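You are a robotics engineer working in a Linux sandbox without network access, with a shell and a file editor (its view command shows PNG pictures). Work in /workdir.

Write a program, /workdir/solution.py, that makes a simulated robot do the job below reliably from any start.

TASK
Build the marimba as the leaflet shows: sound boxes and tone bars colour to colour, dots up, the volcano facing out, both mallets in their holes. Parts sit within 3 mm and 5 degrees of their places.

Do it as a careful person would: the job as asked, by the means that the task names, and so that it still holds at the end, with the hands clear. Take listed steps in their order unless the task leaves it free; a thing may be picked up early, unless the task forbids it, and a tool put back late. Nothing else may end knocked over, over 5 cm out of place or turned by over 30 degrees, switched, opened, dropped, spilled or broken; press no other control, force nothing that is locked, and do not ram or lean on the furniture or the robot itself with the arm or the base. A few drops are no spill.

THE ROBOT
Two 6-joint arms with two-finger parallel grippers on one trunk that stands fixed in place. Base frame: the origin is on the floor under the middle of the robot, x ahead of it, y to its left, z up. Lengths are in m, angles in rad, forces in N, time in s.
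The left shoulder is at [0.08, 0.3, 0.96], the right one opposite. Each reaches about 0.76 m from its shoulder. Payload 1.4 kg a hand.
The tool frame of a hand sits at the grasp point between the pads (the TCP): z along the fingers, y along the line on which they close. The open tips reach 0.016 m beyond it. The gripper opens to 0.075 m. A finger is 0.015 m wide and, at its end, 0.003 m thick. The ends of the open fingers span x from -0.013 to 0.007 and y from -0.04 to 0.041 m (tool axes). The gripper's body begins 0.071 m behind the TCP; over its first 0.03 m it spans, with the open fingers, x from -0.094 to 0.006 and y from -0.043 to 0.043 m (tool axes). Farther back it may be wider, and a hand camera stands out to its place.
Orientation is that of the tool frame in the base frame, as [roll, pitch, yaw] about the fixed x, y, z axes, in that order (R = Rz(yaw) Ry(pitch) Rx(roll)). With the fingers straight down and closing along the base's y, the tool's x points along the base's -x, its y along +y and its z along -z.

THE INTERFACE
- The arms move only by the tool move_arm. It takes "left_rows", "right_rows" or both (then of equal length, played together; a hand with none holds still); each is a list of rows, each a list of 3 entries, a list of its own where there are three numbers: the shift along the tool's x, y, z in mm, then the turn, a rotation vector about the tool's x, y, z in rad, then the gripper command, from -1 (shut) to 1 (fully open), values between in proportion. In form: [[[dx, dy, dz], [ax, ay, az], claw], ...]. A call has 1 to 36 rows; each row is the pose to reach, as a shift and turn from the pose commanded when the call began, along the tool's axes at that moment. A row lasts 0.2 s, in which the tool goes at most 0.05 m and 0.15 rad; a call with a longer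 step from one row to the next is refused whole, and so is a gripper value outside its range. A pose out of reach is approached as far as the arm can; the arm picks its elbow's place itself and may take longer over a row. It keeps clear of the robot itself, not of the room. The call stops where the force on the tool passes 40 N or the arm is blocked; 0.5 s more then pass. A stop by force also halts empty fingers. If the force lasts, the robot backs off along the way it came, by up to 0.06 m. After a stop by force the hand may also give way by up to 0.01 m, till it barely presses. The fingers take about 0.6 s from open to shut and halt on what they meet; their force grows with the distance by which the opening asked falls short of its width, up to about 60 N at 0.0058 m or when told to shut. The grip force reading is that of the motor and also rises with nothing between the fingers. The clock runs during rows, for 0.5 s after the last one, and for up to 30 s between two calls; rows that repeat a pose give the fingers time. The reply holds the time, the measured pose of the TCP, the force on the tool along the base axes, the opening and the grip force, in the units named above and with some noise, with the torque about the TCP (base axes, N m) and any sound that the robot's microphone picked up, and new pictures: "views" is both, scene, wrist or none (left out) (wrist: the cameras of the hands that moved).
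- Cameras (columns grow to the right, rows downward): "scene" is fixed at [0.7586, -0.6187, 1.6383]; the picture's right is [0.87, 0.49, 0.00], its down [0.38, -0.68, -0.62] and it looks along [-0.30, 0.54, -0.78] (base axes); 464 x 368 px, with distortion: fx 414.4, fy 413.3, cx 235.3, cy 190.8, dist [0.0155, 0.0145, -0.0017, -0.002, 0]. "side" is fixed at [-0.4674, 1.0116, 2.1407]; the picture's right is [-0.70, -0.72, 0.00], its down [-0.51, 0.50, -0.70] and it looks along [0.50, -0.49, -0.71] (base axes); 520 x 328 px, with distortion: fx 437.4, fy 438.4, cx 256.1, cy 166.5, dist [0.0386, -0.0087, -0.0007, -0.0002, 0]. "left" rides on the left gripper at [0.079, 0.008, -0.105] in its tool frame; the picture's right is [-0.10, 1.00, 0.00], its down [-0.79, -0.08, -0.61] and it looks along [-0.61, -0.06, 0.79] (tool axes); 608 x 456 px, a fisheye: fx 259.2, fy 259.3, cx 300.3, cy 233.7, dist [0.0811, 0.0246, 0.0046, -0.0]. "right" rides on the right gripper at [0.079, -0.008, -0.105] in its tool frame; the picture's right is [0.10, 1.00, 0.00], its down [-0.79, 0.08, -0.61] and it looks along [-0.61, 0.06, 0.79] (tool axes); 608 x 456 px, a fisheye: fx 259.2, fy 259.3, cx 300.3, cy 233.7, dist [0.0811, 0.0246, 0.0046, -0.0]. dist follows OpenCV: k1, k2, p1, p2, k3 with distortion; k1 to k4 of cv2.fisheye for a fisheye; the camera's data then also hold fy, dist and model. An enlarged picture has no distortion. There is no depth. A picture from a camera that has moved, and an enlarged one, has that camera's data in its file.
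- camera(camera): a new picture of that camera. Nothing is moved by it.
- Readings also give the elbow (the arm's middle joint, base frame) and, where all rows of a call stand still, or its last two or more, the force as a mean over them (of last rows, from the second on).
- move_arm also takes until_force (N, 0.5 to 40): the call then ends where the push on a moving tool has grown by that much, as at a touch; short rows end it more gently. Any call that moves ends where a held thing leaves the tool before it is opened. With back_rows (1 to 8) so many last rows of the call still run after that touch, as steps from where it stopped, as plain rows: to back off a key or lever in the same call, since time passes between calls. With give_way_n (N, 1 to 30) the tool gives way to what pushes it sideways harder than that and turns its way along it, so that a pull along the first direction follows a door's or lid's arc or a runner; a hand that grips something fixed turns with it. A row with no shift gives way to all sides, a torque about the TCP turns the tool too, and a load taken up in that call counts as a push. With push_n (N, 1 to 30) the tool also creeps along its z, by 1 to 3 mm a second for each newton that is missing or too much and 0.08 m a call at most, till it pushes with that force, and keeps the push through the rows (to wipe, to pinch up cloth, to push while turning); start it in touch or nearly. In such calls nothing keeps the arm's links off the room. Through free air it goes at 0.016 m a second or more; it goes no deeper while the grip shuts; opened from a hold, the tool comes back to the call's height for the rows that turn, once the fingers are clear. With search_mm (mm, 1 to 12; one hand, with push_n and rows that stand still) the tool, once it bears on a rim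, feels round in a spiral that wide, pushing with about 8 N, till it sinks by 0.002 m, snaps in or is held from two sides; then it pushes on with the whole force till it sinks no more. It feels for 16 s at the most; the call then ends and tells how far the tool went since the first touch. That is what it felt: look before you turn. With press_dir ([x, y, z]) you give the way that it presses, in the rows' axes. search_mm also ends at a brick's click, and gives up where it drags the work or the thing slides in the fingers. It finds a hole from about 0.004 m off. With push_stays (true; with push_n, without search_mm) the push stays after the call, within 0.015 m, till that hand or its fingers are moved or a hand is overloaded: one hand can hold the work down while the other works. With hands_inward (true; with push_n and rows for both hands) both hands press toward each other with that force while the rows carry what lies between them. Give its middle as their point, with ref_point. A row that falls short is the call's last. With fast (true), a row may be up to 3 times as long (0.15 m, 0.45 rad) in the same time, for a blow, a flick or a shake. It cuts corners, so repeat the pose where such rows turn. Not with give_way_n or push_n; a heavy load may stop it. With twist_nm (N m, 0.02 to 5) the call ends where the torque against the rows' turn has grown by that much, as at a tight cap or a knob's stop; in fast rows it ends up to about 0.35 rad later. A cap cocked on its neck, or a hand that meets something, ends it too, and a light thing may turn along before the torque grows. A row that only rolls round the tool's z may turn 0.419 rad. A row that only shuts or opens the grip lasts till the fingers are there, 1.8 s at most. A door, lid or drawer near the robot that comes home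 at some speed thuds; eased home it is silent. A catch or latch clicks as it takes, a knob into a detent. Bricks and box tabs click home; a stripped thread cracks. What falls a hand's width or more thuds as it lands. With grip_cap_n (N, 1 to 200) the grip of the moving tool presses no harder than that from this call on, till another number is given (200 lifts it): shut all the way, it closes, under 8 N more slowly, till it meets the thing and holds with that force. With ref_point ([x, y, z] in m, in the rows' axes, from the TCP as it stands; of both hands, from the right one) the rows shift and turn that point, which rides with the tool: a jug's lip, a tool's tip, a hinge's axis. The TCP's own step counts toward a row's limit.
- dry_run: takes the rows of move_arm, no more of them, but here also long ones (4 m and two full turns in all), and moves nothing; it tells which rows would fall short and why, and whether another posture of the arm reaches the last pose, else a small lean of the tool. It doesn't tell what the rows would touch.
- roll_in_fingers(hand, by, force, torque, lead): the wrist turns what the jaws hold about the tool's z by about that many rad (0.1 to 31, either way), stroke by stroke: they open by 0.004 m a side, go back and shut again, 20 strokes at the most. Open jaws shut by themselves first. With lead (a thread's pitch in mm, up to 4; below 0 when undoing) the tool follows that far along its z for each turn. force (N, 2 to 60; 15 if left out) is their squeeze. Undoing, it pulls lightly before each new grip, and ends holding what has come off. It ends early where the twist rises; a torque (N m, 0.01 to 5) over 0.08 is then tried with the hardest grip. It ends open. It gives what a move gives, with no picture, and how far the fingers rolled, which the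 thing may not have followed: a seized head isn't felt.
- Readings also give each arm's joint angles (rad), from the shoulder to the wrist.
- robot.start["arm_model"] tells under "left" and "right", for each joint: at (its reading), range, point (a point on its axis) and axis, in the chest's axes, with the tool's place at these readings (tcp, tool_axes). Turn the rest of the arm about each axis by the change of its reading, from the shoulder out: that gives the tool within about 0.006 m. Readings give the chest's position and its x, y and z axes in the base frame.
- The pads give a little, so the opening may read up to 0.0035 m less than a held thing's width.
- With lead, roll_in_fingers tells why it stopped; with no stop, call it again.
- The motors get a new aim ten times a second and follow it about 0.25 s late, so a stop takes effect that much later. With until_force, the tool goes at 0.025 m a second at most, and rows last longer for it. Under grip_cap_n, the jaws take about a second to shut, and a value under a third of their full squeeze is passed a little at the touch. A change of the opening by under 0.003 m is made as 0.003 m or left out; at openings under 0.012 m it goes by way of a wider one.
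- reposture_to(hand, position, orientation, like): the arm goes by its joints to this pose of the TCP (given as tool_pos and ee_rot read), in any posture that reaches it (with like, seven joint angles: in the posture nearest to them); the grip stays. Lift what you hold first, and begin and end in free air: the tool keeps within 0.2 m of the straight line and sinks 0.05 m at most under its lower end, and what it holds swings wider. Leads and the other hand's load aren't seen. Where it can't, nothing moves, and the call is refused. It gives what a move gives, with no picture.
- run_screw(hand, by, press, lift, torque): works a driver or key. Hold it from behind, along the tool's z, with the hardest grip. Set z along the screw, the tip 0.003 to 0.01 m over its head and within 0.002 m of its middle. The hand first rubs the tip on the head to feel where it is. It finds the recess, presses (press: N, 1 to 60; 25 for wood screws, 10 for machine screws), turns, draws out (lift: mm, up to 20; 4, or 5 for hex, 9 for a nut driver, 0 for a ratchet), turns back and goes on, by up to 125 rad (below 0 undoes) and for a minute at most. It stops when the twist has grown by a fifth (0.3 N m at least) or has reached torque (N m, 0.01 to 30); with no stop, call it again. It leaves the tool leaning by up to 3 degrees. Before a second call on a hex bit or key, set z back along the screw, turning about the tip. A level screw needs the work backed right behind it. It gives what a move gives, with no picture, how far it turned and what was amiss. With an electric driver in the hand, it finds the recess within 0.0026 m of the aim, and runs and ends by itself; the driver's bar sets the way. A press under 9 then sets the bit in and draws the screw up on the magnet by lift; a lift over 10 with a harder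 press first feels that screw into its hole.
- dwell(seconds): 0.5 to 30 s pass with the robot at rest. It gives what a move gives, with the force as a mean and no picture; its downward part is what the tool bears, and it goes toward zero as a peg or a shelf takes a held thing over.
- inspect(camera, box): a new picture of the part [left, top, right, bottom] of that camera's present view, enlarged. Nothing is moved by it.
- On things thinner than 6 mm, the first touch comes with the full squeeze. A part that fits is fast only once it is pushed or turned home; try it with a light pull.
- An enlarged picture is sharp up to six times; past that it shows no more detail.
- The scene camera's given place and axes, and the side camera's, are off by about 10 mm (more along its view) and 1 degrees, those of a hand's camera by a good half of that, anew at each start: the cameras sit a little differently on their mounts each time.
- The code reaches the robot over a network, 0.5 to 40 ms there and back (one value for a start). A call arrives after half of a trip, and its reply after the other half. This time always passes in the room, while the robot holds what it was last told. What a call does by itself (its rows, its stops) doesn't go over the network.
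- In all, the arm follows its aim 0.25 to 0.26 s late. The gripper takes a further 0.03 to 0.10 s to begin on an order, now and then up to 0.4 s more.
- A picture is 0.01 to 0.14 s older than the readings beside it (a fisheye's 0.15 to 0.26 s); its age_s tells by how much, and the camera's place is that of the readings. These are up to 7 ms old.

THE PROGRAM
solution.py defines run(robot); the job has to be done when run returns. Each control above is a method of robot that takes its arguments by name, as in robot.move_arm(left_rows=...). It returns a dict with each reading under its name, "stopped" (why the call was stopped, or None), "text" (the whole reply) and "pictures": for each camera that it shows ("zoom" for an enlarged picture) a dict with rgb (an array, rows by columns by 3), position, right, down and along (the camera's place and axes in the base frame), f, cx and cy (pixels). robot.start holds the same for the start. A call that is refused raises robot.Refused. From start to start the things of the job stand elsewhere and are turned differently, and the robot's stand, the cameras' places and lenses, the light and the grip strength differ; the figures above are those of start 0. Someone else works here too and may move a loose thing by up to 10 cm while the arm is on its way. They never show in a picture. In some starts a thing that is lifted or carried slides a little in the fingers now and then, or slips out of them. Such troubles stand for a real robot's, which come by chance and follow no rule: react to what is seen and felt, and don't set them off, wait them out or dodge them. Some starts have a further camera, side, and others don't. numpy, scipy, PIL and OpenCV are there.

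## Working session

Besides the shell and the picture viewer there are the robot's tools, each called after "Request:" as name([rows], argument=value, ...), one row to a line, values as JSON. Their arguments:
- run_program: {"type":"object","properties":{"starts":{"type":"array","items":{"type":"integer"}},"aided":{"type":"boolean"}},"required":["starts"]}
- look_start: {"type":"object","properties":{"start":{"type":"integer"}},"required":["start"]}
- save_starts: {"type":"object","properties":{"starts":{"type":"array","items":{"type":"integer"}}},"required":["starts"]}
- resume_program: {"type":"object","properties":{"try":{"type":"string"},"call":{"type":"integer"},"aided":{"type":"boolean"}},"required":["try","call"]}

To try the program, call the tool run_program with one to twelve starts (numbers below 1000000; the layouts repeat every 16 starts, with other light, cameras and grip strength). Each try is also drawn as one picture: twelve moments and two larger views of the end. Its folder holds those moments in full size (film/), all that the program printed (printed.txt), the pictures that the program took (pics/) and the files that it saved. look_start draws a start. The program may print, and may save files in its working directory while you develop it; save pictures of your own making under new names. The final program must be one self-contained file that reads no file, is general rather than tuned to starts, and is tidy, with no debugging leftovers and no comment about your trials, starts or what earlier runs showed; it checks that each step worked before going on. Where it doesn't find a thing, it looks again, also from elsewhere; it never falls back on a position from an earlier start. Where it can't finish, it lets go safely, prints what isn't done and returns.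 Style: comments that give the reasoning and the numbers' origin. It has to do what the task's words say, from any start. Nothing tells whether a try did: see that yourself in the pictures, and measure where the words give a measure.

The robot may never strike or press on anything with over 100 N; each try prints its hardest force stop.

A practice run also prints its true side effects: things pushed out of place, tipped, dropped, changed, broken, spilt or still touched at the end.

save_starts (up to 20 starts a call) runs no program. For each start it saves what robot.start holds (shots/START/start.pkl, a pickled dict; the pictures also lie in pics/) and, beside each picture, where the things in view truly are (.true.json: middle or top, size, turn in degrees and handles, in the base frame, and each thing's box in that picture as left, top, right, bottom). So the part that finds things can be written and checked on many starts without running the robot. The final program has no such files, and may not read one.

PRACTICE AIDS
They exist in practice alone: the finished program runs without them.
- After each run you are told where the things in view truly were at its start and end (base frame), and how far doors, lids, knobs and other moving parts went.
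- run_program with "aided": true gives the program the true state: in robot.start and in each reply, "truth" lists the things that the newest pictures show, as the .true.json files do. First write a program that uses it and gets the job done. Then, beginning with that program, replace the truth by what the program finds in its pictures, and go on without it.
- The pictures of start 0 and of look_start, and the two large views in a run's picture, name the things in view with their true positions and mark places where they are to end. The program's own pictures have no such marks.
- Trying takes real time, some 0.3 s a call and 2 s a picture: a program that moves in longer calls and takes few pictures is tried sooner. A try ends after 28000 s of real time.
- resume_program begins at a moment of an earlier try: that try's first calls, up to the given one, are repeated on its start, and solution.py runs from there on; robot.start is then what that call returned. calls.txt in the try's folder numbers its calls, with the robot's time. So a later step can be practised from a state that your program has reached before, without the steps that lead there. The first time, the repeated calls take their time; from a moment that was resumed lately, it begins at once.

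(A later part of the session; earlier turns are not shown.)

```bash
cd /workdir; cat src/e_arm.py src/h_plan.py
```

```text
# ======================================================================================
# The arms: kinematics, a model of their errors, and moves that allow for joint friction
# ======================================================================================

# Link lengths and joint ranges (less a reserve for the friction allowance) from the robot's arm_model.
UPPER_ARM, FOREARM, ELBOW_KINK = 0.264, np.hypot(0.245, 0.06), np.arctan2(0.06, 0.245)
WRIST_LINK, WRIST_TO_TCP = 0.074, np.array([0.044, 0, 0.1663])
FINGERS_DOWN = np.diag([-1.0, 1.0, -1.0])
LOWEST = np.array([-1.7, -1.45, 0.46, -1.49, 0.27, -2.01])
HIGHEST = np.array([1.7, 1.98, 2.75, 1.49, 2.87, 2.01])
FULL_OPENING = 0.075

# How far each joint stays behind its aim (friction over stiffness), and each link behind its motor.
FRICTION = np.array([0.0065, 0.019, 0.019, 0.023, 0.017, 0.014])
BACKLASH = np.array([0.0028, 0.0011, 0.0007, 0.0015, 0.0024, 0.0026])

# The unknowns of an arm and their spread: the pose of its base, the joints' zeros, their sag
# per N m, the backlash, the camera's seat, and a remainder that changes as the joints move.
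BASE, ZERO, SAG, LASH, SEAT, REST = (slice(k, k + 6) for k in range(0, 36, 6))
USUAL_ERRORS = np.concatenate([[0, 0, -0.002, 0, -0.013, 0], [0, 0, 0.007, 0, 0, 0], [0, 0.001, 0.0007, 0.005, 0.002, 0],
                               BACKLASH, [0.001, 0.0024, -0.0028, 0, 0, 0], np.zeros(6)])
ERROR_SPREAD = np.concatenate([[0.02, 0.02, 0.003, 0.007, 0.009, 0.015], [0.01, 0.009, 0.01, 0.033, 0.025, 0.03],
                               [1e-6, 0.0007, 0.0012, 0.004, 0.004, 0.002], [0.0004] * 6,
                               [0.004, 0.004, 0.009, 0.008, 0.008, 0.008], [0.0008] * 3 + [0.0015] * 3])


def chain(side, q):
    """A point on each joint's axis, the axes and the tool's pose. side: 1 right, -1 left."""
    q = np.asarray(q, float)
    pan = rz(side * q[..., 0])
    foot = np.broadcast_to([0.06, -0.3 * side, 0.96], q.shape[:-1] + (3,))
    shoulder = foot + 0.02 * pan[..., 0]
    elbow = shoulder + UPPER_ARM * (pan @ ry(q[..., 1]))[..., 2]
    wrist = elbow + FOREARM * (pan @ ry(q[..., 1] + q[..., 2] - ELBOW_KINK))[..., 2]
    link = pan @ ry(q[..., 1:4].sum(-1) - np.pi)
    knuckle = wrist - WRIST_LINK * link[..., 2]
    R = link @ rx(side * (np.pi / 2 - q[..., 4])) @ rz(-side * q[..., 5]) @ FINGERS_DOWN
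    axes = [side * pan[..., 2], pan[..., 1], pan[..., 1], pan[..., 1], -side * link[..., 0], side * R[..., 2]]
    return (np.stack([foot, shoulder, elbow, wrist, knuckle, knuckle], -2), np.stack(axes, -2),
            pose(R, knuckle + R @ WRIST_TO_TCP))


def joints_for(side, T):
    """The joint angles for tool poses, elbow up. Out of reach the elbow comes out straight."""
    R = T[..., :3, :3]
    knuckle = T[..., :3, 3] - R @ WRIST_TO_TCP - [0.06, -0.3 * side, 0.96]
    pan = np.arctan2(knuckle[..., 1], knuckle[..., 0])
    M = rz(-pan) @ R @ FINGERS_DOWN
    pitch = np.arctan2(M[..., 0, 2], M[..., 2, 2])
    out = norm(knuckle[..., :2]) - 0.02 + WRIST_LINK * np.sin(pitch)
    high = knuckle[..., 2] + WRIST_LINK * np.cos(pitch)
    bend = np.arccos(np.clip((out ** 2 + high ** 2 - UPPER_ARM ** 2 - FOREARM ** 2) / (2 * UPPER_ARM * FOREARM), -1, 1))
    lean = np.arctan2(out, high) - np.arctan2(FOREARM * np.sin(bend), UPPER_ARM + FOREARM * np.cos(bend))
    return np.stack([side * pan, lean, bend + ELBOW_KINK, pitch + np.pi - lean - bend - ELBOW_KINK,
                     np.pi / 2 + side * np.arcsin(np.clip(M[..., 1, 2], -1, 1)),
                     -side * np.arctan2(M[..., 1, 0], M[..., 1, 1])], -1)


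def weight_on_joints(side, q):
    """Torques of gravity (N m), for rough link masses: they only scale the sag."""
    points, axes, tool = chain(side, q)
    centres = np.concatenate([(points[..., 1:5, :] + points[..., 2:, :]) / 2,
                              spot(tool, (-0.035, 0, -0.1))[..., None, :]], -2)
    pulls = np.array([12.8, 9.8, 4.4, 3.9, 6.9]) * (np.arange(5) >= np.arange(6)[:, None] - 1)
    levers = pulls @ centres - pulls.sum(1)[:, None] * points
    return (np.cross(levers, -UP) * axes).sum(-1)


LINKS = FINGERS + [HAND, WRIST, FOREARM_LINK, UPPER_LINK]


def hand_poses(tool, opening):
    half = np.multiply.outer(opening, (0, 0.5, 0))
    return [tool @ shift(-half), tool @ shift(half), tool]


def link_poses(side, q, opening):
    points, _, tool = chain(side, q)
    pan, pitches = rz(side * q[..., 0]), np.cumsum(q[..., 1:4], -1)
    return [*hand_poses(tool, opening),
            pose(pan @ ry(pitches[..., 2] - np.pi), points[..., 4, :]),
            pose(pan @ ry(pitches[..., 1]), points[..., 2, :]), pose(pan @ ry(pitches[..., 0]), points[..., 1, :])]


def twist_pose(twist):
    return pose(rexp(twist[3:]), twist[:3])


def twist_between(A, B):
    """Shift and turn, in the base's axes, that take pose A to pose B."""
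    return np.concatenate([B[:3, 3] - A[:3, 3], rlog(B[:3, :3] @ A[:3, :3].T)])


def read_pose(reply, name):
    return pose(Rotation.from_euler("xyz", reply[name + "_ee_rot"]).as_matrix(), reply[name + "_tool_pos"])


class Setback(Exception):
    """A step didn't go as planned; the message says how."""


class Arm:
    """Joint angles called q are those that the links truly have; `motors` are those read."""

    def __init__(self, robot, name):
        self.robot, self.name, self.side = robot, name, 1 if name == "right" else -1
        self.errors, self.doubt = USUAL_ERRORS.copy(), np.diag(ERROR_SPREAD ** 2)
        self.mount = inv(read_pose(robot.start, name)) @ camera_pose(robot.start["pictures"][name])
        self.lash, self.push, self.motors = np.zeros(6), np.zeros(6), None
        self.read(robot.start)
        self.aim, self.opening = self.motors.copy(), min(self.width, FULL_OPENING)
        self.held, self.hold, self.last_seen, self.gain = None, None, np.zeros(6), None

    def read(self, reply):
        """The angles come rounded to 0.001 rad; the finer reading of the TCP's place refines them."""
        motors = np.array(reply[self.name + "_joint angles"])[[0, 1, 3, 4, 5, 6]]
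        points, axes, tool = chain(self.side, motors)
        slope = np.cross(axes, tool[:3, 3] - points)
        motors += slope @ np.linalg.solve(slope.T @ slope + 0.03 * np.eye(3), reply[self.name + "_tool_pos"] - tool[:3, 3])
        if self.motors is not None:
            self.lash = np.clip(self.lash + (motors - self.motors) / BACKLASH, -1, 1)
        self.motors, self.width = motors, reply[self.name + "_width"]

    # ---- where the links truly are

    def base(self, errors):
        foot = shift((0.06, -0.3 * self.side, 0.96))
        return foot @ twist_pose(errors[BASE]) @ inv(foot)

    def give(self, q, lash, errors):
        return errors[ZERO] + errors[REST] + errors[SAG] * weight_on_joints(self.side, q) - errors[LASH] * lash

    def camera_for(self, motors, lash, errors):
        tool = self.base(errors) @ chain(self.side, motors + self.give(motors, lash, errors))[2]
        return tool @ self.mount @ twist_pose(errors[SEAT])

    @property
    def q(self):
        return self.motors + self.give(self.motors, self.lash, self.errors)

    @property
    def tool(self):
        return self.tool_at(self.q)

    @property
    def lens(self):
        """The camera's pose in the tool's frame."""
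        return self.mount @ twist_pose(self.errors[SEAT])

    def tool_at(self, q):
        return self.base(self.errors) @ chain(self.side, q)[2]

    def solve(self, T):
        """Joint angles for true tool poses, and how far (rad) they keep inside the joints' ranges."""
        q = joints_for(self.side, inv(self.base(self.errors)) @ T)
        motors = q - self.errors[ZERO]
        return q, np.minimum(np.minimum(motors - LOWEST, HIGHEST - motors).min(-1), q[..., 2] - LOWEST[2])

    def links(self, q, opening):
        base = self.base(self.errors)
        return [Thing("robot", shape, base @ T) for shape, T in zip(LINKS, link_poses(self.side, q, opening))]

    def expect(self, view):
        """Put a view of this arm's camera where the error model has it, and give its freedom."""
        motors, lash, _ = view.postures[self.name]
        keeps = np.ones(36)
        keeps[REST] = np.exp(-norm(motors - self.last_seen) / 0.15)
        self.errors, self.last_seen = self.errors * keeps, motors
        self.doubt = self.doubt * np.outer(keeps, keeps) + np.diag((1 - keeps ** 2) * ERROR_SPREAD ** 2)
        view.T = self.camera_for(motors, lash, self.errors)
        slope = np.transpose([twist_between(view.T, self.camera_for(motors, lash, self.errors + 1e-5 * change))
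                              for change in np.eye(36)]) / 1e-5
        basis = np.linalg.cholesky(slope @ self.doubt @ slope.T + np.diag([0.0002] * 3 + [0.0006] * 3) ** 2)
        self.gain = self.doubt @ slope.T @ np.linalg.inv(basis).T
        return basis

    def learn(self, moved, covariance):
        """Kalman's update, from how a fit moved the view within the freedom that expect gave."""
        self.errors = self.errors + self.gain @ moved
        self.doubt = self.doubt - self.gain @ (np.eye(6) - covariance) @ self.gain.T

    # ---- moving

    def send(self, aims, opening=None, **options):
        """Play the motors' aims as rows, split where a row or a call would be too long."""
        self.opening = self.opening if opening is None else float(np.clip(opening, 0, FULL_OPENING))
        poses, last = [], self.aim
        for aim in aims:
            far, turn = gap(*chain(self.side, [last, aim])[2])
            parts = int(max(far / 0.044, turn / 0.135)) + 1
            poses += [last + (aim - last) * (k + 1) / parts for k in range(parts)]
            last = aim
        while poses:
            steps = inv(chain(self.side, self.aim)[2]) @ chain(self.side, poses[:36])[2]
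            turns = rlog(steps[:, :3, :3])
            count = int(np.argmax(np.append(norm(turns) > 2.9, True)))
            rows = [[(step[:3, 3] / MM).tolist(), turn.tolist(), 2 * self.opening / FULL_OPENING - 1]
                    for step, turn in zip(steps[:count], turns)]
            reply = self.robot.move_arm(**{self.name + "_rows": rows}, **options)
            self.aim, poses = poses[count - 1], poses[count:]
            self.read(reply)
            if reply["stopped"]:
                raise Setback(f"the {self.name} arm was stopped: {reply['stopped']}")
        return reply

    def aim_for(self, q, push, share):
        return q - self.give(q, np.sign(push), self.errors) + share * FRICTION * push

    def follow(self, path, opening=None, rest=1, **options):
        """Go through the joint angles of path, one a row. Each motor is aimed beyond its goal by most
        of its friction, the way it is going, so that it arrives just short and needn't turn back."""
        aims, last, aim = [], self.q, self.aim
        travel = np.zeros(6)
        for q in path:
            moving = np.abs(q - last) > 0.0008
            way = np.where(moving, np.sign(q - last), self.push)
            travel = np.where(way == self.push, travel, 0) + np.where(moving, q - last, 0)
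            aim = np.where(moving, self.aim_for(q, way, 0.85), aim)
            self.push, last = way, np.where(moving, q, last)
            aims.append(aim)
        reply = self.send(aims + [aim] * rest, opening, **options)
        self.lash = np.where(np.abs(travel) > 0.02, self.push, self.lash)
        return reply

    def settle(self, q, within=0.0005, tries=4):
        """Nudge the joints that are off until the TCP is within that distance of its goal."""
        goal = self.tool_at(q)
        for _ in range(tries):
            far, turn = gap(self.tool, goal)
            if far < within and turn < 12 * within:
                break
            miss = q - self.q
            points, axes, tool = chain(self.side, q)
            off = np.abs(miss) * np.maximum(norm(np.cross(axes, tool[:3, 3] - points)), 0.1) > within / 2
            way = np.where(off, np.sign(miss), self.push)
            onward = self.aim + miss + self.errors[LASH] * (way - self.lash)
            aim = np.where(way == self.push, onward, self.aim_for(q, way, 0.75))
            self.push = way
            self.send([np.where(off, aim, self.aim)] * 2)
        return gap(self.tool, goal)[0]
# ======================================================================================
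# Planning: how to hold a part, how to get in and out with it, and how to get from here to there
# ======================================================================================

# The room that each block of a link is given even in the tightest place (fingers from tip to root,
# hand, wrist, forearm, upper arm), and what is asked for on top of that on the way between places.
PADS = MM * np.array([1, 0.5, 0.5, 2] * 2 + [5, 7, 7, 7, 7, 7] + [10] * 3 + [15] * 3)
HAND_BLOCKS = 14
ROOMY, TRANSIT_ROOM = 5 * MM, 16 * MM
# Points of a finger's pad, as x and z of the tool, and the one by which a grasp is aimed.
PAD_POINTS, PINCH = MM * grid((-4, 0, 4), (-5, -1, 3, 7, 10.5)), np.array([0, 0, 6 * MM])


def hand_blocks(tool, opening):
    return np.concatenate([blocks_at(link.blocks, T) for link, T in zip(LINKS, hand_poses(tool, opening))], -3)


def arm_blocks(arm, q, opening):
    base = arm.base(arm.errors)
    return np.concatenate([blocks_at(link.blocks, base @ T)
                           for link, T in zip(LINKS, link_poses(arm.side, q, opening))], -3)


def solid(things):
    """The blocks of some things. The table is left out: heights tell that more cheaply."""
    return np.concatenate([blocks_at(thing.shape.blocks, thing.T) for thing in things if thing.shape is not TABLE])


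def arm_room(arm, q, opening, fixed, enough=ROOMY):
    """The room beyond its pads that an arm has in each of some postures. Fingertips may go right down to the table."""
    blocks = arm_blocks(arm, q, opening)
    above = (blocks[..., 2].min(-1) - TABLE_TOP - PADS + np.where(PADS < 2 * MM, ROOMY, 0)).min(-1)
    room = np.where(above > 0.7 * ROOMY, np.minimum(above, enough), -1.0)
    room[room > 0] = np.minimum(room[room > 0], clearance(blocks[room > 0], fixed, enough, PADS))
    return room


def strain(q, margin):
    """A price for postures near a joint's end or with the elbow nearly straight, where aims are less exact."""
    return 0.6 * np.clip(1 - margin / 0.15, 0, 1) ** 2 + 0.8 * np.clip(1 - (q[..., 2] - LOWEST[2]) / 0.5, 0, 1) ** 2


def tightness(room):
    return 2 * (1 - np.clip(room / ROOMY, 0, 1)) ** 2


class Grasps:
    """Ways to pinch a shape between opposite faces of a block: the tool's pose T in the shape's axes,
    the width, and a cost that grows as less of the pads bears and as the lever to the middle grows."""

    known = {}

    @classmethod
    def of(cls, shape):
        if shape not in cls.known:
            cls.known[shape] = cls(shape)
        return cls.known[shape]

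    def __init__(self, shape):
        found = [self.across(block, axis) for block in shape.blocks[:2] for axis in range(3)
                 if np.ptp(block[:, axis]) < 0.05 and (axis < 2 or len(shape.blocks) == 1)]
        T, width, bearing = (np.concatenate(column) for column in zip(*found))
        if shape is MALLET:
            T = (pose(rz(np.arange(0, 90, 30) * DEG))[:, None] @ T).reshape(-1, 4, 4)
            width, bearing = np.tile(width, 3), np.tile(bearing, 3)
        fits = clearance(hand_blocks(T, width + MM), shape.blocks, MM, np.where(PADS > 2 * MM, PADS, 0)[:HAND_BLOCKS]) > 0
        self.T, self.width = T[fits], width[fits]
        self.cost = 2 * (1 - bearing[fits]) ** 2 + (norm(spot(self.T, PINCH) - shape.middle) / 0.1) ** 2

    @staticmethod
    def across(block, axis):
        low, high, others = block.min(0), block.max(0), [(axis + 1) % 3, (axis + 2) % 3]
        spans = [np.linspace(low[k] + 2 * MM, high[k] - 2 * MM, int(np.clip((high[k] - low[k]) / 0.008, 3, 9)) | 1)
                 if k != axis and high[k] - low[k] > 0.009 else [(low[k] + high[k]) / 2] for k in range(3)]
        closing = np.eye(3)[:, [others[1], axis, others[0]]] @ rz(np.array([0, np.pi]))
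        R = (closing[:, None] @ ry(np.arange(0, 360, 10) * DEG)).reshape(-1, 3, 3)
        T = (pose(R, grid(*spans)[:, None]) @ shift(-PINCH)).reshape(-1, 4, 4)
        pad = carry(T, np.insert(PAD_POINTS, 1, 0, 1))[..., others]
        bearing = ((pad > low[others] - 0.01 * MM) & (pad < high[others] + 0.01 * MM)).all(-1).mean(-1)
        return T[bearing > 0.35], np.full((bearing > 0.35).sum(), high[axis] - low[axis]), bearing[bearing > 0.35]


class Stops:
    """The ways in which an arm can have its fingers round a part that stands at one of some poses:
    for each, the grasp's number, the part's pose, the opening to come and go with, and a cost."""

    def __init__(self, arm, shape, poses, fixed, slacks, rise, chosen=None):
        self.arm, self.shape, self.fixed, self.rise, self.ways = arm, shape, fixed, rise, {}
        grasps = Grasps.of(shape)
        chosen = np.arange(len(grasps.T)) if chosen is None else np.asarray(chosen)
        place, number = (index.ravel() for index in np.meshgrid(np.arange(len(poses)), chosen))
        tool = poses[place] @ grasps.T[number]
        down = np.nonzero(tool[:, 2, 2] < 0.1)[0]
        (q, q_up), margins = arm.solve(np.array([tool[down], shift(rise * UP) @ tool[down]]))
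        good = margins.min(0) > 0.01
        place, number, q = place[down[good]], number[down[good]], q[good]
        cost = grasps.cost[number] + strain(q, margins[0, good]) + 0.3 * strain(q_up[good], margins[1, good])
        room, opening, widening = np.zeros(len(q)), np.zeros(len(q)), np.arange(len(q))
        for slack in slacks:
            wide = np.minimum(grasps.width[number[widening]] + slack, FULL_OPENING)
            own = (wide - grasps.width[number[widening]]) / 2 - MM
            found = np.minimum(arm_room(arm, q[widening], wide, fixed), own)
            better = found > room[widening]
            widening = widening[better]
            room[widening], opening[widening] = found[better], wide[better]
        order = np.argsort(np.where(room > 0, cost + tightness(room), np.inf))[:(room > 0).sum()]
        self.number, self.poses, self.opening = number[order], poses[place[order]], opening[order]
        self.cost, self.room = (cost + tightness(room))[order], room[order]
        self.tools = self.poses @ grasps.T[self.number]

    def __len__(self):
        return len(self.number)
```

```bash
cd /workdir; cat src/f_find.py src/g_world.py
```

```text
# ======================================================================================
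# Finding things: poses are tried out against the colours of many pictures at once
# ======================================================================================

class Evidence:
    """What some views show that a scene doesn't account for."""

    def __init__(self, views, scene):
        self.charts = [(view, *view.chart(scene)) for view in views]

    def near(self, point, most):
        """Keep the views that show that place best."""
        def worth(chart):
            points = point + grid(*[(-0.025, 0, 0.025)] * 3)
            return self.read(chart, points.T, 0)[0].size / max(norm(chart[0].eye - point) / chart[0].f, 0.0007) ** 0.5

        chosen = Evidence([], [])
        chosen.charts = sorted(self.charts, key=worth, reverse=True)[:most]
        return chosen

    @staticmethod
    def read(chart, points, paints, normals=None, rivals=()):
        """For those of the points (3, n) that are in sight: their index, the gain in log odds if they had
        these paints rather than the scene's or a rival one, and how squarely and closely they are seen."""
        view, depth, expected = chart
        sight = points - view.eye[:, None].astype(np.float32)
        x, y, z = view.T[:3, :3].T.astype(np.float32) @ sight
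        scale = view.f / np.maximum(z, 1e-3)
        u, v = x * scale + np.float32(view.centre[0] + 0.5), y * scale + np.float32(view.centre[1] + 0.5)
        facing = np.ones_like(z) if normals is None else -(normals * sight).sum(0)
        index = np.nonzero((z > 0.03) & (u > 0) & (u < view.size[0]) & (v > 0) & (v < view.size[1]) & (facing > 0))[0]
        u, v, far = u[index].astype(int), v[index].astype(int), np.sqrt(x[index] ** 2 + y[index] ** 2 + z[index] ** 2)
        cell = v // view.CELL * depth.shape[1] + u // view.CELL
        # Where rivals are named, only the known counts as a background: the room may have any colour.
        clear = (far < depth.ravel()[cell] + 0.004) & (depth.ravel()[cell] < (5 if rivals else 10))
        index, far, codes = index[clear], far[clear], view.codes[v[clear], u[clear]]
        gain = (ODDS[codes, paints if np.isscalar(paints) else paints[index]]
                - np.max([ODDS[codes, other] for other in (expected.ravel()[cell[clear]], *rivals)], 0))
        return index, gain, facing[index] / far * np.minimum(1, (0.0012 * view.f / far) ** 2)

    def score(self, shape, T, count=150):
        """For poses (n, 4, 4): the gain summed over the surface in sight, and that surface (cm2)."""
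        skin, R = shape.skin[:count], T[:, :3, :3].astype(np.float32)
        points = np.moveaxis(R @ skin.T.astype(np.float32) + T[:, :3, 3:].astype(np.float32), 1, 0).reshape(3, -1)
        normals = np.moveaxis(R @ shape.skin_normals[:count].T.astype(np.float32), 1, 0).reshape(3, -1)
        paints, total, seen = np.tile(shape.skin_paints[:count], len(T)), 0, 0
        for chart in self.charts:
            index, gain, weight = self.read(chart, points, paints, normals)
            total = total + np.bincount(index // len(skin), gain * weight, len(T))
            seen = seen + np.bincount(index // len(skin), weight, len(T))
        return np.array([total, seen]) * shape.area * 1e4 / len(skin)

    def lead(self, thing, paint):
        """By how much a note's colour fits a thing's patches of it better than the table, wood or another note's."""
        if paint >= len(COLOURS):
            return 1.0
        patch = thing.shape.skin_paints == paint
        points = carry(thing.T, thing.shape.skin[patch]).T
        normals = thing.T[:3, :3] @ thing.shape.skin_normals[patch].T
        rivals = [paint, PAINT["table"], PAINT["wood"]] + list(range(len(COLOURS)))
        sums = np.array([[(gain @ weight, weight.sum()) for _, gain, weight in
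                          (self.read(chart, points, rival, normals) for chart in self.charts)] for rival in rivals]).sum(1)
        return (sums[0, 0] - sums[np.not_equal(rivals, paint), 0].max()) / (sums[0, 1] + 1)

    def spots(self, paint, points, count):
        """The points that look most like a paint from all sides, at least 35 mm apart."""
        heat, found, columns = np.zeros(len(points)), [], np.ascontiguousarray(points.T, np.float32)
        for chart in self.charts:
            index, gain, _ = self.read(chart, columns, paint, rivals=(PAINT["unknown"], PAINT["wood"]))
            heat[index] += np.where(gain > 0, gain, 0.6 * gain)
        while len(found) < count and heat.max() > 0:
            found.append(points[heat.argmax()])
            heat[norm(points - found[-1]) < 0.035] = 0
        return found

    def climb(self, shape, T, shifts, turns, count=150, rounds=6, tries=120):
        """Cross-entropy search for a better pose, never sunk into the table."""
        rng, spread = np.random.default_rng(0), np.concatenate([np.broadcast_to(shifts, 3), np.broadcast_to(turns, 3)])
        for _ in range(rounds):
            twists = rng.standard_normal((tries, 6)) * spread * (np.arange(tries) > 0)[:, None]
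            middle = spot(T, shape.middle)
            trials = pose(rexp(twists[:, 3:]), middle + twists[:, :3]) @ shift(-middle) @ T
            if spread[2]:
                trials[:, 2, 3] += np.maximum(TABLE_TOP - carry(trials, shape.hull)[..., 2].min(1), 0)
            order = np.argsort(-self.score(shape, trials, count)[0])
            T, spread = trials[order[0]], 0.3 * spread + 0.55 * np.sqrt((twists[order[:tries // 8]] ** 2).mean(0))
        return T


def flat_poses(xs, ys, yaws):
    x, y, yaw = grid(xs, ys, yaws).T
    return pose(rz(yaw), np.c_[x, y, np.full(len(x), TABLE_TOP)])


def sliding(things, shifts, turn):
    """The freedom of things that lie on the table."""
    return Freedom(things, shift(things[0].centre), (shifts, shifts, 0), (0, 0, turn))


def distinct(poses, scores, count, shape, apart):
    """The best poses whose points lie, on average, at least `apart` from those of a better one."""
    chosen, points, scores = [], carry(poses, shape.skin[:12]), np.array(scores, float)
    while len(chosen) < count and np.isfinite(scores.max()):
        best = scores.argmax()
        chosen.append(poses[best])
        scores[norm(points - points[best]).mean(1) < apart] = -np.inf
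    return chosen


def flat_guesses(evidence, shape, poses, count, step):
    """The best few of many poses on the table, each improved."""
    scores = np.concatenate([evidence.score(shape, part, 80)[0] for part in np.array_split(poses, len(poses) // 1500 + 1)])
    return [evidence.climb(shape, T, (step, step, 0), (0, 0, step / shape.radius), 400, tries=40)
            for T in distinct(poses, scores, count, shape, 3 * step)]


def loose_guesses(evidence, shape, paint, places, count=3):
    """Likely poses of a small part that has a patch of this paint, in any attitude. Most parts
    lie on the table or stand upright, so most of the poses tried do."""
    rng, guesses = np.random.default_rng(0), []
    marks = shape.skin[shape.skin_paints == paint]
    sides = np.array([np.eye(3), np.eye(3), rx(np.pi), rx(np.pi / 2), rx(-np.pi / 2), ry(np.pi / 2), ry(-np.pi / 2)])
    for place in evidence.spots(paint, places, count):
        local = evidence.near(place, 7)
        level = rz(rng.uniform(0, 2 * np.pi, 1100)) @ sides[rng.integers(len(sides), size=1100)]
        R = np.concatenate([level, Rotation.random(900, rng).as_matrix()])
        poses = pose(R, place - np.einsum("nij,nj->ni", R, marks[rng.integers(len(marks), size=len(R))]))
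        height = carry(poses, shape.hull)[..., 2].min(1) - TABLE_TOP
        poses[:, 2, 3] -= height * ((height < 0) | (np.arange(len(R)) < len(level)) & (height < 0.012))
        scores = local.score(shape, poses, 60)[0] - 1e6 * (height < -0.012)
        guesses += [(score, local, T) for T in distinct(poses, scores, 4, shape, 0.015)
                    for score in local.score(shape, T[None])[0]]
    guesses.sort(key=lambda guess: -guess[0])
    return [local.climb(shape, T, 0.005, 0.15) for _, local, T in guesses[:2 * count]]


def lain_down(thing):
    """If a thing is close to lying on a side of its hull, on the table, that very pose."""
    shape, R = thing.shape, thing.T[:3, :3]
    down = R @ shape.sides[(shape.sides @ R[2]).argmin()]
    T = shift(thing.centre) @ pose(rexp(np.cross(down, -UP))) @ shift(-thing.centre) @ thing.T
    T[2, 3] += TABLE_TOP - carry(T, shape.hull)[:, 2].min()
    return T if down[2] < -0.95 and norm(carry(T, shape.hull) - carry(thing.T, shape.hull)).max() < 0.007 else None


def polish(thing, views, scene, flat=False):
    """Fit a thing's edges in the views that show it best. Lying flat is far likelier than nearly so."""
    scene = [other for other in scene if other is not thing] + [thing]
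    sized = [(len(Edges(view, [thing], scene, spacing=12)), k) for k, view in enumerate(views)
             if view.holds(view.project(thing.centre)[0], -thing.shape.radius * view.f / 0.2)]
    views = [views[k] for size, k in sorted(sized, reverse=True)[:6] if size > 4]
    if not views:
        return 0.0
    turn, tilted = 0.003 / thing.shape.radius, (-1, None)
    if not flat:
        fit(views, [thing], scene, [Freedom([thing], shift(thing.centre), 0.003, 1.5 * turn)])
        tilted, level = (match(views, thing, scene)[0], thing.T), lain_down(thing)
        if level is None:
            return tilted[0]
        thing.T = level
    fit(views, [thing], scene, [sliding([thing], 0.004 if flat else 0.002, turn)])
    agreement = match(views, thing, scene)[0]
    if agreement < tilted[0] - 0.12:
        agreement, thing.T = tilted
    return agreement


def choose(thing, guesses, views, evidence, scene, flat=False):
    """Move a thing to the guess that fits best in colours and edges; gives its mean gain and its match."""
    results = [(-np.inf, 0, 0, thing.T)]
    if guesses:
        scores = evidence.score(thing.shape, np.array(guesses), 400)[0]
        good = scores >= scores.max() - 0.4 * abs(scores.max())
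        for T in distinct(np.array(guesses)[good], scores[good], 4, thing.shape, 0.004):
            thing.T = T
            edges = polish(thing, views, scene, flat)
            total, seen = evidence.score(thing.shape, thing.T[None], 600)[:, 0]
            results.append((total * (edges + 0.2) ** np.sign(total), total / (seen + 5), edges, thing.T))
    _, gain, edges, thing.T = max(results, key=lambda result: result[0])
    return gain, edges
# ======================================================================================
# The world as the program knows it
# ======================================================================================

BAR_NAMES, BOX_NAMES = [f"{colour} bar" for colour in COLOURS], [f"{colour} box" for colour in COLOURS]
MALLET_NAMES = ["first mallet", "second mallet"]
# Each loose part with the paint that gives it away. The plainest colours come first, since a part
# that is found no longer misleads the search for the others.
PARTS = {names[k]: (shapes[k], COLOURS[k]) for names, shapes in ((BOX_NAMES, BOXES), (BAR_NAMES, BARS))
         for k in (3, 4, 5, 6, 7, 2, 0, 1)}
PARTS.update({"panel": (PANEL, "pine"), **{name: (MALLET, "head") for name in MALLET_NAMES}})

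# Where each part belongs, in the frame's axes. A collar rests on the deck and a bar on the rails.
SEATS = {name: seat(slot_x(k), 0, DECK + 20 - box_length(k) / 2) for k, name in enumerate(BOX_NAMES)}
SEATS["panel"] = seat(0, -81.3, SILL + 31)
SEATS.update({name: seat(slot_x(k), 0, RAIL + 6) for k, name in enumerate(BAR_NAMES)})
SEATS.update({name: seat(222, y, MALLET_FOOT) for name, y in zip(MALLET_NAMES, (32, -32))})

# Joint angles, the same for either arm: out of the way at the side, and a round of outlooks that
# keep the hand above everything and between them show the arm's half of the table from all sides.
HOME = np.array([-0.9, -0.1, 1.6, 1.4, 1.57, 0])
OUTLOOKS = np.array([[-0.05, 0.04, 1.73, 1.22, 1.99, -0.78], [-0.21, 0.33, 1.3, 1.11, 1.53, -1.38],
                     [0.06, 0.38, 1.2, 1.22, 1.34, -1.66], [0.42, 0.62, 1.1, 0.91, 1.89, -1.96],
                     [0.72, 0.49, 1.23, 1.44, 2.0, -1.96], [0.88, 0.2, 1.57, 1.3, 1.79, -1.96],
                     [0.08, -0.22, 1.97, 0.93, 1.31, -0.48], [0.32, -0.16, 1.86, 1.04, 1.19, 1.1],
                     [-0.54, -0.18, 2.07, 1.44, 0.95, 0.67]])
PAST_FINGERS = [110, 45, 490, 300]      # the part of a hand camera's picture that the hand leaves free
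WORK_AREA = np.array([[0.13, -0.66], [0.87, 0.66]])
GOOD_MATCH = 0.5                        # right poses reach 0.6 to 0.9, wrong ones stay under 0.4


def table_gains(views):
    """Gains for a camera's red, green and blue that make the bare table mid grey."""
    colours = []
    for view in views:
        pixels = grid(*(np.arange(4, side - 4, 8) for side in view.size))
        rays = view.rays(pixels)
        x, y, _ = (view.eye + rays * ((TABLE_TOP - view.eye[2]) / np.minimum(rays[:, 2:], -1e-3))).T
        bare = (x > 0.3) & (x < 0.85) & (np.abs(y) < 0.6) & (trace(view.eye, rays, view.riders + view.others)[1] < 0)
        colours.append(view.raw[tuple(pixels[bare].astype(int).T[::-1])])
    colours = np.vstack(colours).astype(float)
    colours = colours[(colours.min(1) > 0.62 * colours.max(1)) & (colours[:, 1] > 60)]
    shadow, paper = np.percentile(colours[:, 1], (30, 75))
    return PAINTS["table"] / np.median(colours[(colours[:, 1] >= shadow) & (colours[:, 1] <= paper)], 0)


def places_within(low, high):
    """Points at which a coloured patch of a part may be: on the table, in the rack or on the frame."""
    low, high = np.maximum(low, WORK_AREA[0]), np.minimum(high, WORK_AREA[1])
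    heights = TABLE_TOP + MM * np.array([12, 27, 45, 65, 85, 105, 125, 145, 165, 185])
    return grid(np.arange(low[0], high[0], 0.009), np.arange(low[1], high[1], 0.009), heights)


class World:
    """The frame's first found pose defines the base frame; the arms' error models take up the rest."""

    def __init__(self, robot):
        self.robot = robot
        self.arms = {name: Arm(robot, name) for name in ("left", "right")}
        self.things = {"trunk": Thing("trunk", TRUNK, np.eye(4)), "table": Thing("table", TABLE, shift((0.14, 0, TABLE_TOP)))}
        self.gains = {}

    def __getitem__(self, name):
        return self.things[name]

    @property
    def scene(self):
        return list(self.things.values())

    # ---- pictures

    def picture(self, camera, box):
        reply = self.robot.inspect(camera=camera, box=[int(side) for side in box])
        postures = {name: (arm.motors, arm.lash, arm.width) for name, arm in self.arms.items()}
        return self.put_arms(View(reply["pictures"]["zoom"], camera, postures, self.gains.get(camera, 1)))

    def put_arms(self, view):
        """Tell a view where the robot's links were when it was taken."""
        view.riders, view.others = [], []
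        for name, (motors, lash, width) in view.postures.items():
            arm = self.arms[name]
            links = arm.links(motors + arm.give(motors, lash, arm.errors), width)
            if name == view.camera:
                view.T, view.riders = links[2].T @ arm.lens, links[:3]
            else:
                view.others += links
        return view

    def freedom_of(self, view):
        basis = self.arms[view.camera].expect(view)
        freedom = Freedom([self.put_arms(view)], view.T)
        freedom.basis = basis
        return freedom

    def tiles(self, camera):
        """The work area as a fixed camera sees it, in pictures about half a metre wide."""
        whole = View(self.robot.start["pictures"][camera])
        corners = whole.project(grid((0.17, 0.87), (-0.6, 0.6), (TABLE_TOP, TABLE_TOP + 0.06)))[0]
        low, high = np.maximum(corners.min(0), 0), np.minimum(corners.max(0), whole.size)
        counts = np.maximum(np.round((high - low) * norm(whole.eye - [0.5, 0, TABLE_TOP]) / (0.5 * whole.f)), 1)
        step = (high - low) / counts
        return [self.picture(camera, np.r_[np.maximum(low + k * step - 6, 0), np.minimum(low + (k + 1) * step + 6, whole.size)])
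                for k in grid(*map(np.arange, counts))]

    # ---- the first look round

    def take_stock(self, views):
        """Find the frame, calibrate the cameras on it, then find everything else."""
        cameras = {view.camera: [other for other in views if other.camera == view.camera] for view in views}
        for camera, own in cameras.items():
            self.gains[camera] = table_gains(own)
            for view in own:
                view.balance(self.gains[camera])
        self.find_frame(cameras)
        views = []
        for camera, own in cameras.items():
            views += self.calibrate(self.arms[camera], own) if camera in self.arms else self.register(own)
        for view in views:
            if view.camera not in self.arms:
                self.put_arms(view)
        self["trunk"].T = shift(np.mean([arm.errors[BASE][:3] for arm in self.arms.values()], 0))
        self.find_furniture(views)
        self.find_parts(PARTS, views, places_within(*WORK_AREA))
        return views

    def find_frame(self, cameras):
        """Colours from all sides place it roughly. Then single pictures, each fitted to the edges by
        itself since no camera's pose is known well yet, vote on which end is which and where it is."""
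        evidence, frame = Evidence(sum(cameras.values(), []), self.scene), Thing("frame", FRAME, None)
        poses = flat_poses(np.arange(0.3, 0.8, 0.025), np.arange(-0.35, 0.36, 0.025), np.arange(0, 360, 9) * DEG)
        guesses = np.array(flat_guesses(evidence, FRAME, poses, 6, 0.015))
        frame.T = guess = guesses[evidence.score(FRAME, guesses, 1000)[0].argmax()]
        self.things["frame"], votes = frame, []
        voters = [view for camera, own in cameras.items() for view in self.by_frame_seen(own)[:3 if camera in self.arms else 1]]
        for frame.T in (guess, guess @ shift(FRAME.middle) @ HALF_TURN @ shift(-FRAME.middle)):
            votes.append([])
            for view in voters:
                eye, freedom = view.T, Freedom([view], shift(frame.centre), 0.014, (0.03, 0.03, 0.045))
                fit_roughly([view], [frame], self.scene, [freedom], 1500, 10)
                fit([view], [frame], self.scene, [freedom])
                agreement, count = match([view], frame, self.scene)
                if agreement > GOOD_MATCH and count > 80:
                    votes[-1].append((agreement - GOOD_MATCH, eye @ inv(view.T) @ frame.T))
                view.T = eye
                self.put_arms(view)
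        votes = max(votes, key=lambda votes: sum(weight for weight, _ in votes))
        if not votes:
            raise Setback("the frame isn't in sight")
        mean = sum(weight * T for weight, T in votes)
        frame.T = flat_poses(*mean[:2, 3:] / mean[3, 3], [heading(mean)])[0]

    def by_frame_seen(self, views):
        return sorted(views, key=lambda view: -(~Edges(view, [self["frame"]], self.scene).plain).sum())

    def register(self, views):
        """Correct a fixed camera's pose (given to about 10 mm and 1 degree) by the frame's edges."""
        frame, freedom = self["frame"], Freedom(views, views[0].T, 0.012, 0.018)
        fit_roughly(views, [frame], self.scene, [freedom], 1500, 10)
        fit(views, [frame], self.scene, [freedom])
        return views if match(views, frame, self.scene)[0] > GOOD_MATCH + 0.05 else []

    def calibrate(self, arm, views):
        """Learn an arm's errors from its pictures of the frame, those that show the most of it first."""
        frame, left = self["frame"], self.by_frame_seen(views)
        for view in left + left:
            if view in left:
                freedoms = [self.freedom_of(view)]
                if norm(freedoms[0].basis[3:]).max() > 0.012:
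                    fit_roughly([view], [frame], self.scene, freedoms, 1500, 10)
                fit([view], [frame], self.scene, freedoms)
                covariance = fit_finely([view], [frame], self.scene, freedoms, (3, 2))
                agreement, count = match([view], frame, self.scene)
                if agreement > GOOD_MATCH and count > 40:
                    arm.learn(freedoms[0].moved, covariance)
                    left.remove(view)
        if len(left) > len(views) - 3:
            raise Setback(f"the {arm.name} hand's camera can't be matched to the frame")
        for view in left:
            self.freedom_of(view)
        return views

    def find_furniture(self, views):
        """The table begins where a third of a line across the room is grey."""
        evidence, xs = Evidence(views, self.scene), np.arange(0.14, 0.45, 0.005)
        points = grid(xs, np.arange(-0.55, 0.55, 0.01), [TABLE_TOP])
        votes = [evidence.read(chart, points.T, PAINT["table"], rivals=[PAINT["unknown"]])[:2] for chart in evidence.charts]
        line, gain = (np.concatenate(column) for column in zip(*votes))
        line = line * len(xs) // len(points)
        self["table"].T[0, 3] = xs[np.argmax(np.bincount(line, gain >= 0, len(xs)) > np.bincount(line, None, len(xs)) / 3)]
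        facing_robot = np.arange(-135, -44, 7.5) * DEG
        for name, shape, step, poses in (
                ("leaflet", LEAFLET, 0.015, flat_poses(np.arange(0.5, 0.95, 0.03), np.arange(-0.6, 0.6, 0.03), facing_robot)),
                ("rack", RACK, 0.01, flat_poses(np.arange(0.17, 0.6, 0.015), np.arange(-0.3, 0.3, 0.03), facing_robot))):
            evidence, thing = Evidence(views, self.scene), Thing(name, shape, None)
            if choose(thing, flat_guesses(evidence, shape, poses, 3, step), views, evidence, self.scene, True)[0] > 0:
                self.things[name] = thing

    def find_parts(self, names, views, places):
        """Seek loose parts, with more guesses each round for those that are still missing."""
        for name in names:
            self.things.pop(name, None)
        places = places[places[:, 0] > self["table"].T[0, 3]]
        if "leaflet" in self.things:
            places = places[LEAFLET.depth_inside(carry(inv(self["leaflet"].T), places)) < -0.02]
        for count in (2, 4, 8):
            for name in [name for name in names if name not in self.things]:
                shape, paint = PARTS[name][0], PAINT[PARTS[name][1]]
                if name == "panel":
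                    self.find_stand(views, places, count)
                evidence, thing = Evidence(views, self.scene), Thing(name, shape, None)
                guesses = self.usual_poses(name) + loose_guesses(evidence, shape, paint, places, count)
                guesses = [thing.T for thing.T in guesses if evidence.lead(thing, paint) > -0.3]
                gain, agreement = choose(thing, guesses, views, evidence, self.scene)
                TRACE(count, name, gain, agreement, thing, guesses and evidence.lead(thing, paint))
                if gain > 0 and agreement > GOOD_MATCH - 0.02 * (count - 4) and evidence.lead(thing, paint) > 0:
                    self.things[name] = thing
        for name in names:
            if name in self.things:
                polish(self[name], views, self.scene)
        return [name for name in names if name not in self.things]

    def usual_poses(self, name):
        """A part may be in its seat, in the stand, or in one of the rack's slots or end holes."""
        poses = [self["frame"].T @ SEATS[name]]
        if name == "panel" and "stand" in self.things:
            poses += [self["stand"].T @ IN_STAND, self["stand"].T @ IN_STAND @ HALF_TURN]
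        if name in MALLET_NAMES and "rack" in self.things:
            poses += [self["rack"].T @ seat(x, 0, 8) for x in (-222, 222)]
        if name in BOX_NAMES and "rack" in self.things:
            poses += [self["rack"].T @ seat(x, 0, 8 + box_length(BOX_NAMES.index(name)) / 2) for x in range(-175, 200, 50)]
        return poses

    def find_stand(self, views, places, count):
        """The stand is plain wood, so it is sought together with the panel in it."""
        scene = [thing for thing in self.scene if thing.name != "stand"]
        evidence, both = Evidence(views, scene), Thing("stand", STANDING_PANEL, None)
        places, guesses = places[np.abs(places[:, 2] - TABLE_TOP - 0.05) < 0.025], []
        for place in evidence.spots(PAINT["pine"], places, count // 2) + evidence.spots(PAINT["cream"], places, count):
            poses = flat_poses(*(place[:2, None] + np.arange(-0.06, 0.061, 0.008)), np.arange(0, 180, 10) * DEG)
            guesses += flat_guesses(evidence.near(place, 7), both.shape, poses, 1, 0.005)
        gain, agreement = choose(both, guesses + [T @ HALF_TURN for T in guesses], views, evidence, scene, True)
        TRACE(count, 'stand', gain, agreement, both, 0)
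        if gain > 0 and agreement > GOOD_MATCH:
            self.things["stand"] = Thing("stand", STAND, both.T)
```

```bash
cd /workdir; for f in build lib spy x3 d2 draw p1; do echo "#### $f"; cat dev/$f.py; done
```

```text
#### build
import sys,glob,os
# usage: build.py LETTERS [extra files]
parts=[open(f).read().rstrip() for f in sorted(glob.glob('/workdir/src/*.py')) if sys.argv[1]=='all' or os.path.basename(f)[0] in sys.argv[1]]
parts+=[open(f).read().rstrip() for f in sys.argv[2:]]
open('/workdir/solution.py','w').write('\n\n\n'.join(parts)+'\n')
#### lib
import sys,glob,json,pickle,os,time
sys.path.insert(0,'/workdir/dev')
def load_src(*names):
    for f in sorted(glob.glob('/workdir/src/*.py')):
        if not names or os.path.basename(f)[0] in names: exec(compile(open(f).read(),f,'exec'),globals())
load_src(*os.environ.get('SRC',''))
np.set_printoptions(precision=2,suppress=True,linewidth=170)
from mont import mont
from truth import truth
def load_pic(f):
    j=json.load(open(f[:-4]+'.json'));j['rgb']=cv2.imread(f)[:,:,::-1].copy();return j
def overlay(view,sought,scene,scale=1,crop=None,spacing=2,col=None):
    im=cv2.resize(view.raw[:,:,::-1],None,fx=scale,fy=scale,interpolation=cv2.INTER_CUBIC)
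    e=Edges(view,sought,scene,spacing=spacing,most=9000);a=e.agreement()
    for u,s,p in zip((e.pixels+.5)*scale-.5,a,e.plain):
        c=col or ((0,255,0) if s>.5 else (255,128,0) if p else (255,0,255))
        x,y=int(round(u[0])),int(round(u[1]));im[y:y+1+(scale>1.6),x:x+1+(scale>1.6)]=c
    if crop is not None:
        uv=view.project(np.vstack([carry(t.T,t.shape.hull) for t in crop]))[0]*scale
        lo=np.maximum(uv.min(0)-15,0).astype(int);hi=(uv.max(0)+15).astype(int);im=im[lo[1]:hi[1],lo[0]:hi[0]]
    return im
def unfish(p,f=230,W=760,H=620):
    K=np.array([[p['f'],0,p['cx']],[0,p['fy'],p['cy']],[0,0,1]]);N=np.array([[f,0,W/2],[0,f,H/2+20],[0,0,1.]])
    m=cv2.fisheye.initUndistortRectifyMap(K,np.array(p['dist'],float),np.eye(3),N,(W,H),cv2.CV_32FC1)
    o=dict(p);o.update(rgb=cv2.remap(p['rgb'],*m,cv2.INTER_CUBIC,borderMode=cv2.BORDER_REPLICATE),f=f,cx=N[0,2],cy=N[1,2]);return o
def survey(s):
    st,rec=pickle.load(open(f'/workdir/data/{s}.pkl','rb'))
    for r in rec: r['pic']['rgb']=cv2.imdecode(r['pic']['rgb'],1)
    return st,rec
#### spy
import pickle,time
class Spy:
    def __init__(s,robot): s.r=robot;s.log=[];s.start=robot.start;s.Refused=robot.Refused
    def __getattr__(s,n):
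        def call(**kw):
            t=time.time();r=getattr(s.r,n)(**kw);s.log.append((n,kw,{k:v for k,v in r.items() if k!='pictures'},time.time()-t));return r
        return call
def glide(a,q,**kw):
    q0=a.q;n=int(np.abs(q-q0).max()/.1)+1;return a.follow([q0+(q-q0)*(k+1)/n for k in range(n)],**kw)
#### x3
SURVEY=[[-0.05,0.04,1.73,1.22,1.99,-0.78],[-0.21,0.33,1.3,1.11,1.53,-1.38],[0.06,0.38,1.2,1.22,1.34,-1.66],[0.42,0.62,1.1,0.91,1.89,-1.96],[0.72,0.49,1.23,1.44,2.0,-1.96],[0.88,0.2,1.57,1.3,1.79,-1.96],[0.08,-0.22,1.97,0.93,1.31,-0.48],[0.32,-0.16,1.86,1.04,1.19,1.1],[-0.54,-0.18,2.07,1.44,0.95,0.67]]
def run(robot):
    import json
    robot=Spy(robot);L,R=Arm(robot,'left'),Arm(robot,'right');t0=time.time();home=np.array([-.9,-.1,1.6,1.4,1.57,0]);rec=[]
    def keep(cam,r,a=None):
        p=r['pictures']['zoom'];rec.append(dict(cam=cam,pic={k:(cv2.imencode('.png',v)[1] if k=='rgb' else v) for k,v in p.items()},arms={b.name:(b.motors.copy(),b.lash.copy(),b.width) for b in (L,R)}))
    for a in (L,R):
        if a.tool[2,3]<1.0: a.follow(a.solve(shift(np.outer(np.linspace(0,1.02-a.tool[2,3],6)[1:],UP))@a.tool)[0])
        glide(a,home)
    for cam in ('scene','side'):
        if cam not in robot.start['pictures']: continue
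        v=View(robot.start['pictures'][cam]);uv=v.project(grid((.17,.87),(-.6,.6),(.74,.8)))[0];lo=np.maximum(uv.min(0),0);hi=np.minimum(uv.max(0),v.size)
        size=.5*v.f/norm(v.eye-[.5,0,.75]);n=np.maximum(np.round((hi-lo)/size),1).astype(int);step=(hi-lo)/n
        for i in grid(range(n[0]),range(n[1])):
            box=np.r_[np.maximum(lo+i*step-6,0),np.minimum(lo+(i+1)*step+6,v.size)].round().astype(int).tolist()
            keep(cam,robot.inspect(camera=cam,box=box))
    for a in (L,R):
        for q in SURVEY:
            glide(a,np.array(q),rest=2);r=robot.inspect(camera=a.name,box=[110,45,490,300]);keep(a.name,r)
        r=glide(a,home)
    st={k:v for k,v in robot.start.items()}
    pickle.dump((st,rec),open('survey.pkl','wb'))
    print(len(rec),round(time.time()-t0),r['t'])
#### d2
from lib import *
import lib
def world_from(s,pics=True):
    st,rec=survey(s)
    class Rb: start=st
    w=World(Rb);return w,[w.put_arms(View(r['pic'],r['cam'],r['arms'])) for r in rec if pics]
def report(w,s):
    t=truth(s);f=t['marimba frame'];F=pose(rz(f['yaw']*DEG),(*f['centre'][:2],.74))@shift((-.011,.002,0));G=F@inv(w['frame'].T);bad=[]
    for n,th in w.things.items():
        b=t.get(n.replace(' bar',' dotted tone bar').replace(' box',' sound box'))
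        if b:
            T=G@th.T;e=norm(T[:3,3]-b['centre'])*1000;tl=np.degrees(np.arccos(np.clip(T[2,2],-1,1)))
            if e>5 or abs(tl-b['tilt'])>3.5: bad.append(f'{n} {e:.1f} tilt {tl:.0f}/{b["tilt"]}')
    d=gap(F,w['frame'].T)
    return f"gauge {d[0]*1000:.0f}mm {d[1]/DEG:.1f}deg edge {w['table'].T[0,3]-w['frame'].T[0,3]:.3f} missing {[n for n in list(PARTS)+['rack','leaflet','stand'] if n not in w.things]} {bad}"
def dump(w,s,views): pickle.dump(({n:t.T for n,t in w.things.items()},{n:(a.errors,a.doubt) for n,a in w.arms.items()},w.gains,{v.f*1e6+v.raw[::50,::50].sum():v.T for v in views}),open(f'/workdir/data/w{s}.pkl','wb'))
SH=dict(frame=FRAME,rack=RACK,table=TABLE,leaflet=LEAFLET,stand=STAND,trunk=TRUNK,**{n:p[0] for n,p in PARTS.items()})
def restore(s,pics=True):
    T,E,G,V=pickle.load(open(f'/workdir/data/w{s}.pkl','rb'));w,views=world_from(s,pics);w.gains=G;keep=[]
    for n,a in w.arms.items(): a.errors,a.doubt=E[n]
    w.things={n:Thing(n,SH[n],t) for n,t in T.items()}
    for v in views:
        k=v.f*1e6+v.raw[::50,::50].sum()
        if k in V:
            w.put_arms(v);X=V[k]@inv(v.T);v.T=V[k];v.balance(G[v.camera]);keep.append(v)
            for r in v.riders: r.T=X@r.T
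    return w,keep
def crops(w,views,names,n=4,size=300,grow=.03):
    rows=[]
    for name in names:
        t=w[name] if isinstance(name,str) else name;sc=[x for x in w.scene if x is not t]+[t];best=sorted(views,key=lambda v:-len(Edges(v,[t],sc,spacing=12)))[:n];row=[]
        for v in best:
            c,z=v.project(t.centre);h=(t.shape.radius+grow)*v.f/z;k=size/2/h;im=overlay(v,[t],sc,scale=k,spacing=6/k)
            row.append(cv2.getRectSubPix(im,(size,size),tuple(map(float,c*k))))
        rows.append(np.hstack(row))
    return np.vstack(rows)
if __name__=='__main__':
    for s in map(int,sys.argv[1:]):
        t0=time.time()
        def tr(c,n,g,a,t,l):
            if len(sys.argv)<3 or (a<.6 or g<.8 or (l or 0)<0) and c>2: print(f'   {c} {n} {g:.2f} {a:.2f} {l or 0:.2f}',t.centre.round(3) if t.T is not None else '',f'{time.time()-t0:.0f}')
        lib.TRACE=tr
        w,v=world_from(s)
        try: v=w.take_stock(v)
        except Setback as e: print(s,e);continue
        print(s,len(v),f'{time.time()-t0:.0f}s',report(w,s),flush=True);dump(w,s,v)
#### draw
from d2 import *
def top(things,k=520,extra=(),text=''):
    im=np.full((int(.8*k),int(1.26*k),3),235,np.uint8);P=lambda p:np.c_[(.63-p[:,1])*k,(.92-p[:,0])*k].round().astype(np.int32)
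    for s in(1,-1):
        for r in(.555,.65,.75): cv2.circle(im,tuple(P(np.array([[.06,.3*s]]))[0].tolist()),int(r*k),(205,205,205),1)
    B=[]
    for t in list(things)+list(extra):
        if t.name=='table': cv2.line(im,*[tuple(p.tolist()) for p in P(np.array([[t.T[0,3],1],[t.T[0,3],-1]]))],(150,150,150));continue
        c=t.name.split()[0];col=np.clip(PAINTS.get(c,dict(frame=(150,110,70),rack=(200,170,120),panel=(230,220,90),stand=(150,110,70),leaflet=(255,255,255),robot=(120,160,200)).get(c,(70,70,70))),0,255)[::-1]
        for b in blocks_at(t.shape.blocks,t.T): B.append((b[:,2].max(),cv2.convexHull(P(b)),tuple(map(int,col))))
    for z,h,c in sorted(B,key=lambda b:b[0]): cv2.fillConvexPoly(im,h,c);cv2.polylines(im,[h],True,(40,40,40),1)
    cv2.putText(im,text,(5,22),0,.7,(0,0,200),2);return im
if __name__=='__main__':
    ims=[top(restore(s,False)[0].scene,400,text=str(s)) for s in range(16)]
    cv2.imwrite('/workdir/v/a.png',np.vstack([np.hstack(ims[i:i+4]) for i in range(0,16,4)]))
#### p1
from d2 import *
for s in map(int,sys.argv[1:]):
    w,_=restore(s,False);t0=time.time();out=[]
    for n in SEATS:
        t=w[n];fixed=solid([x for x in w.scene if x is not t]);r=[]
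        for a in w.arms.values():
            st=Stops(a,t.shape,t.T[None],fixed,(.005,.008,.012,.018),.03);r.append(st)
        if min([x.cost[0] for x in r if len(x)]+[9])>1.5: out.append(f"{n}:"+'/'.join(f'{len(x)}'+(f'({x.room.max()*1000:.1f})' if len(x) else '') for x in r))
    print(s,f'{time.time()-t0:.0f}s',', '.join(out),flush=True)
print({n:len(Grasps.of(p[0]).T) for n,p in PARTS.items() if n[0] in'rpf'})
```

```bash
cd /workdir/dev; export OMP_NUM_THREADS=1; python draw.py; ls -la ../v/a.png
```

```text
-rw-r--r-- 1 agent agent 257979 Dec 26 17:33 ../v/a.png
```

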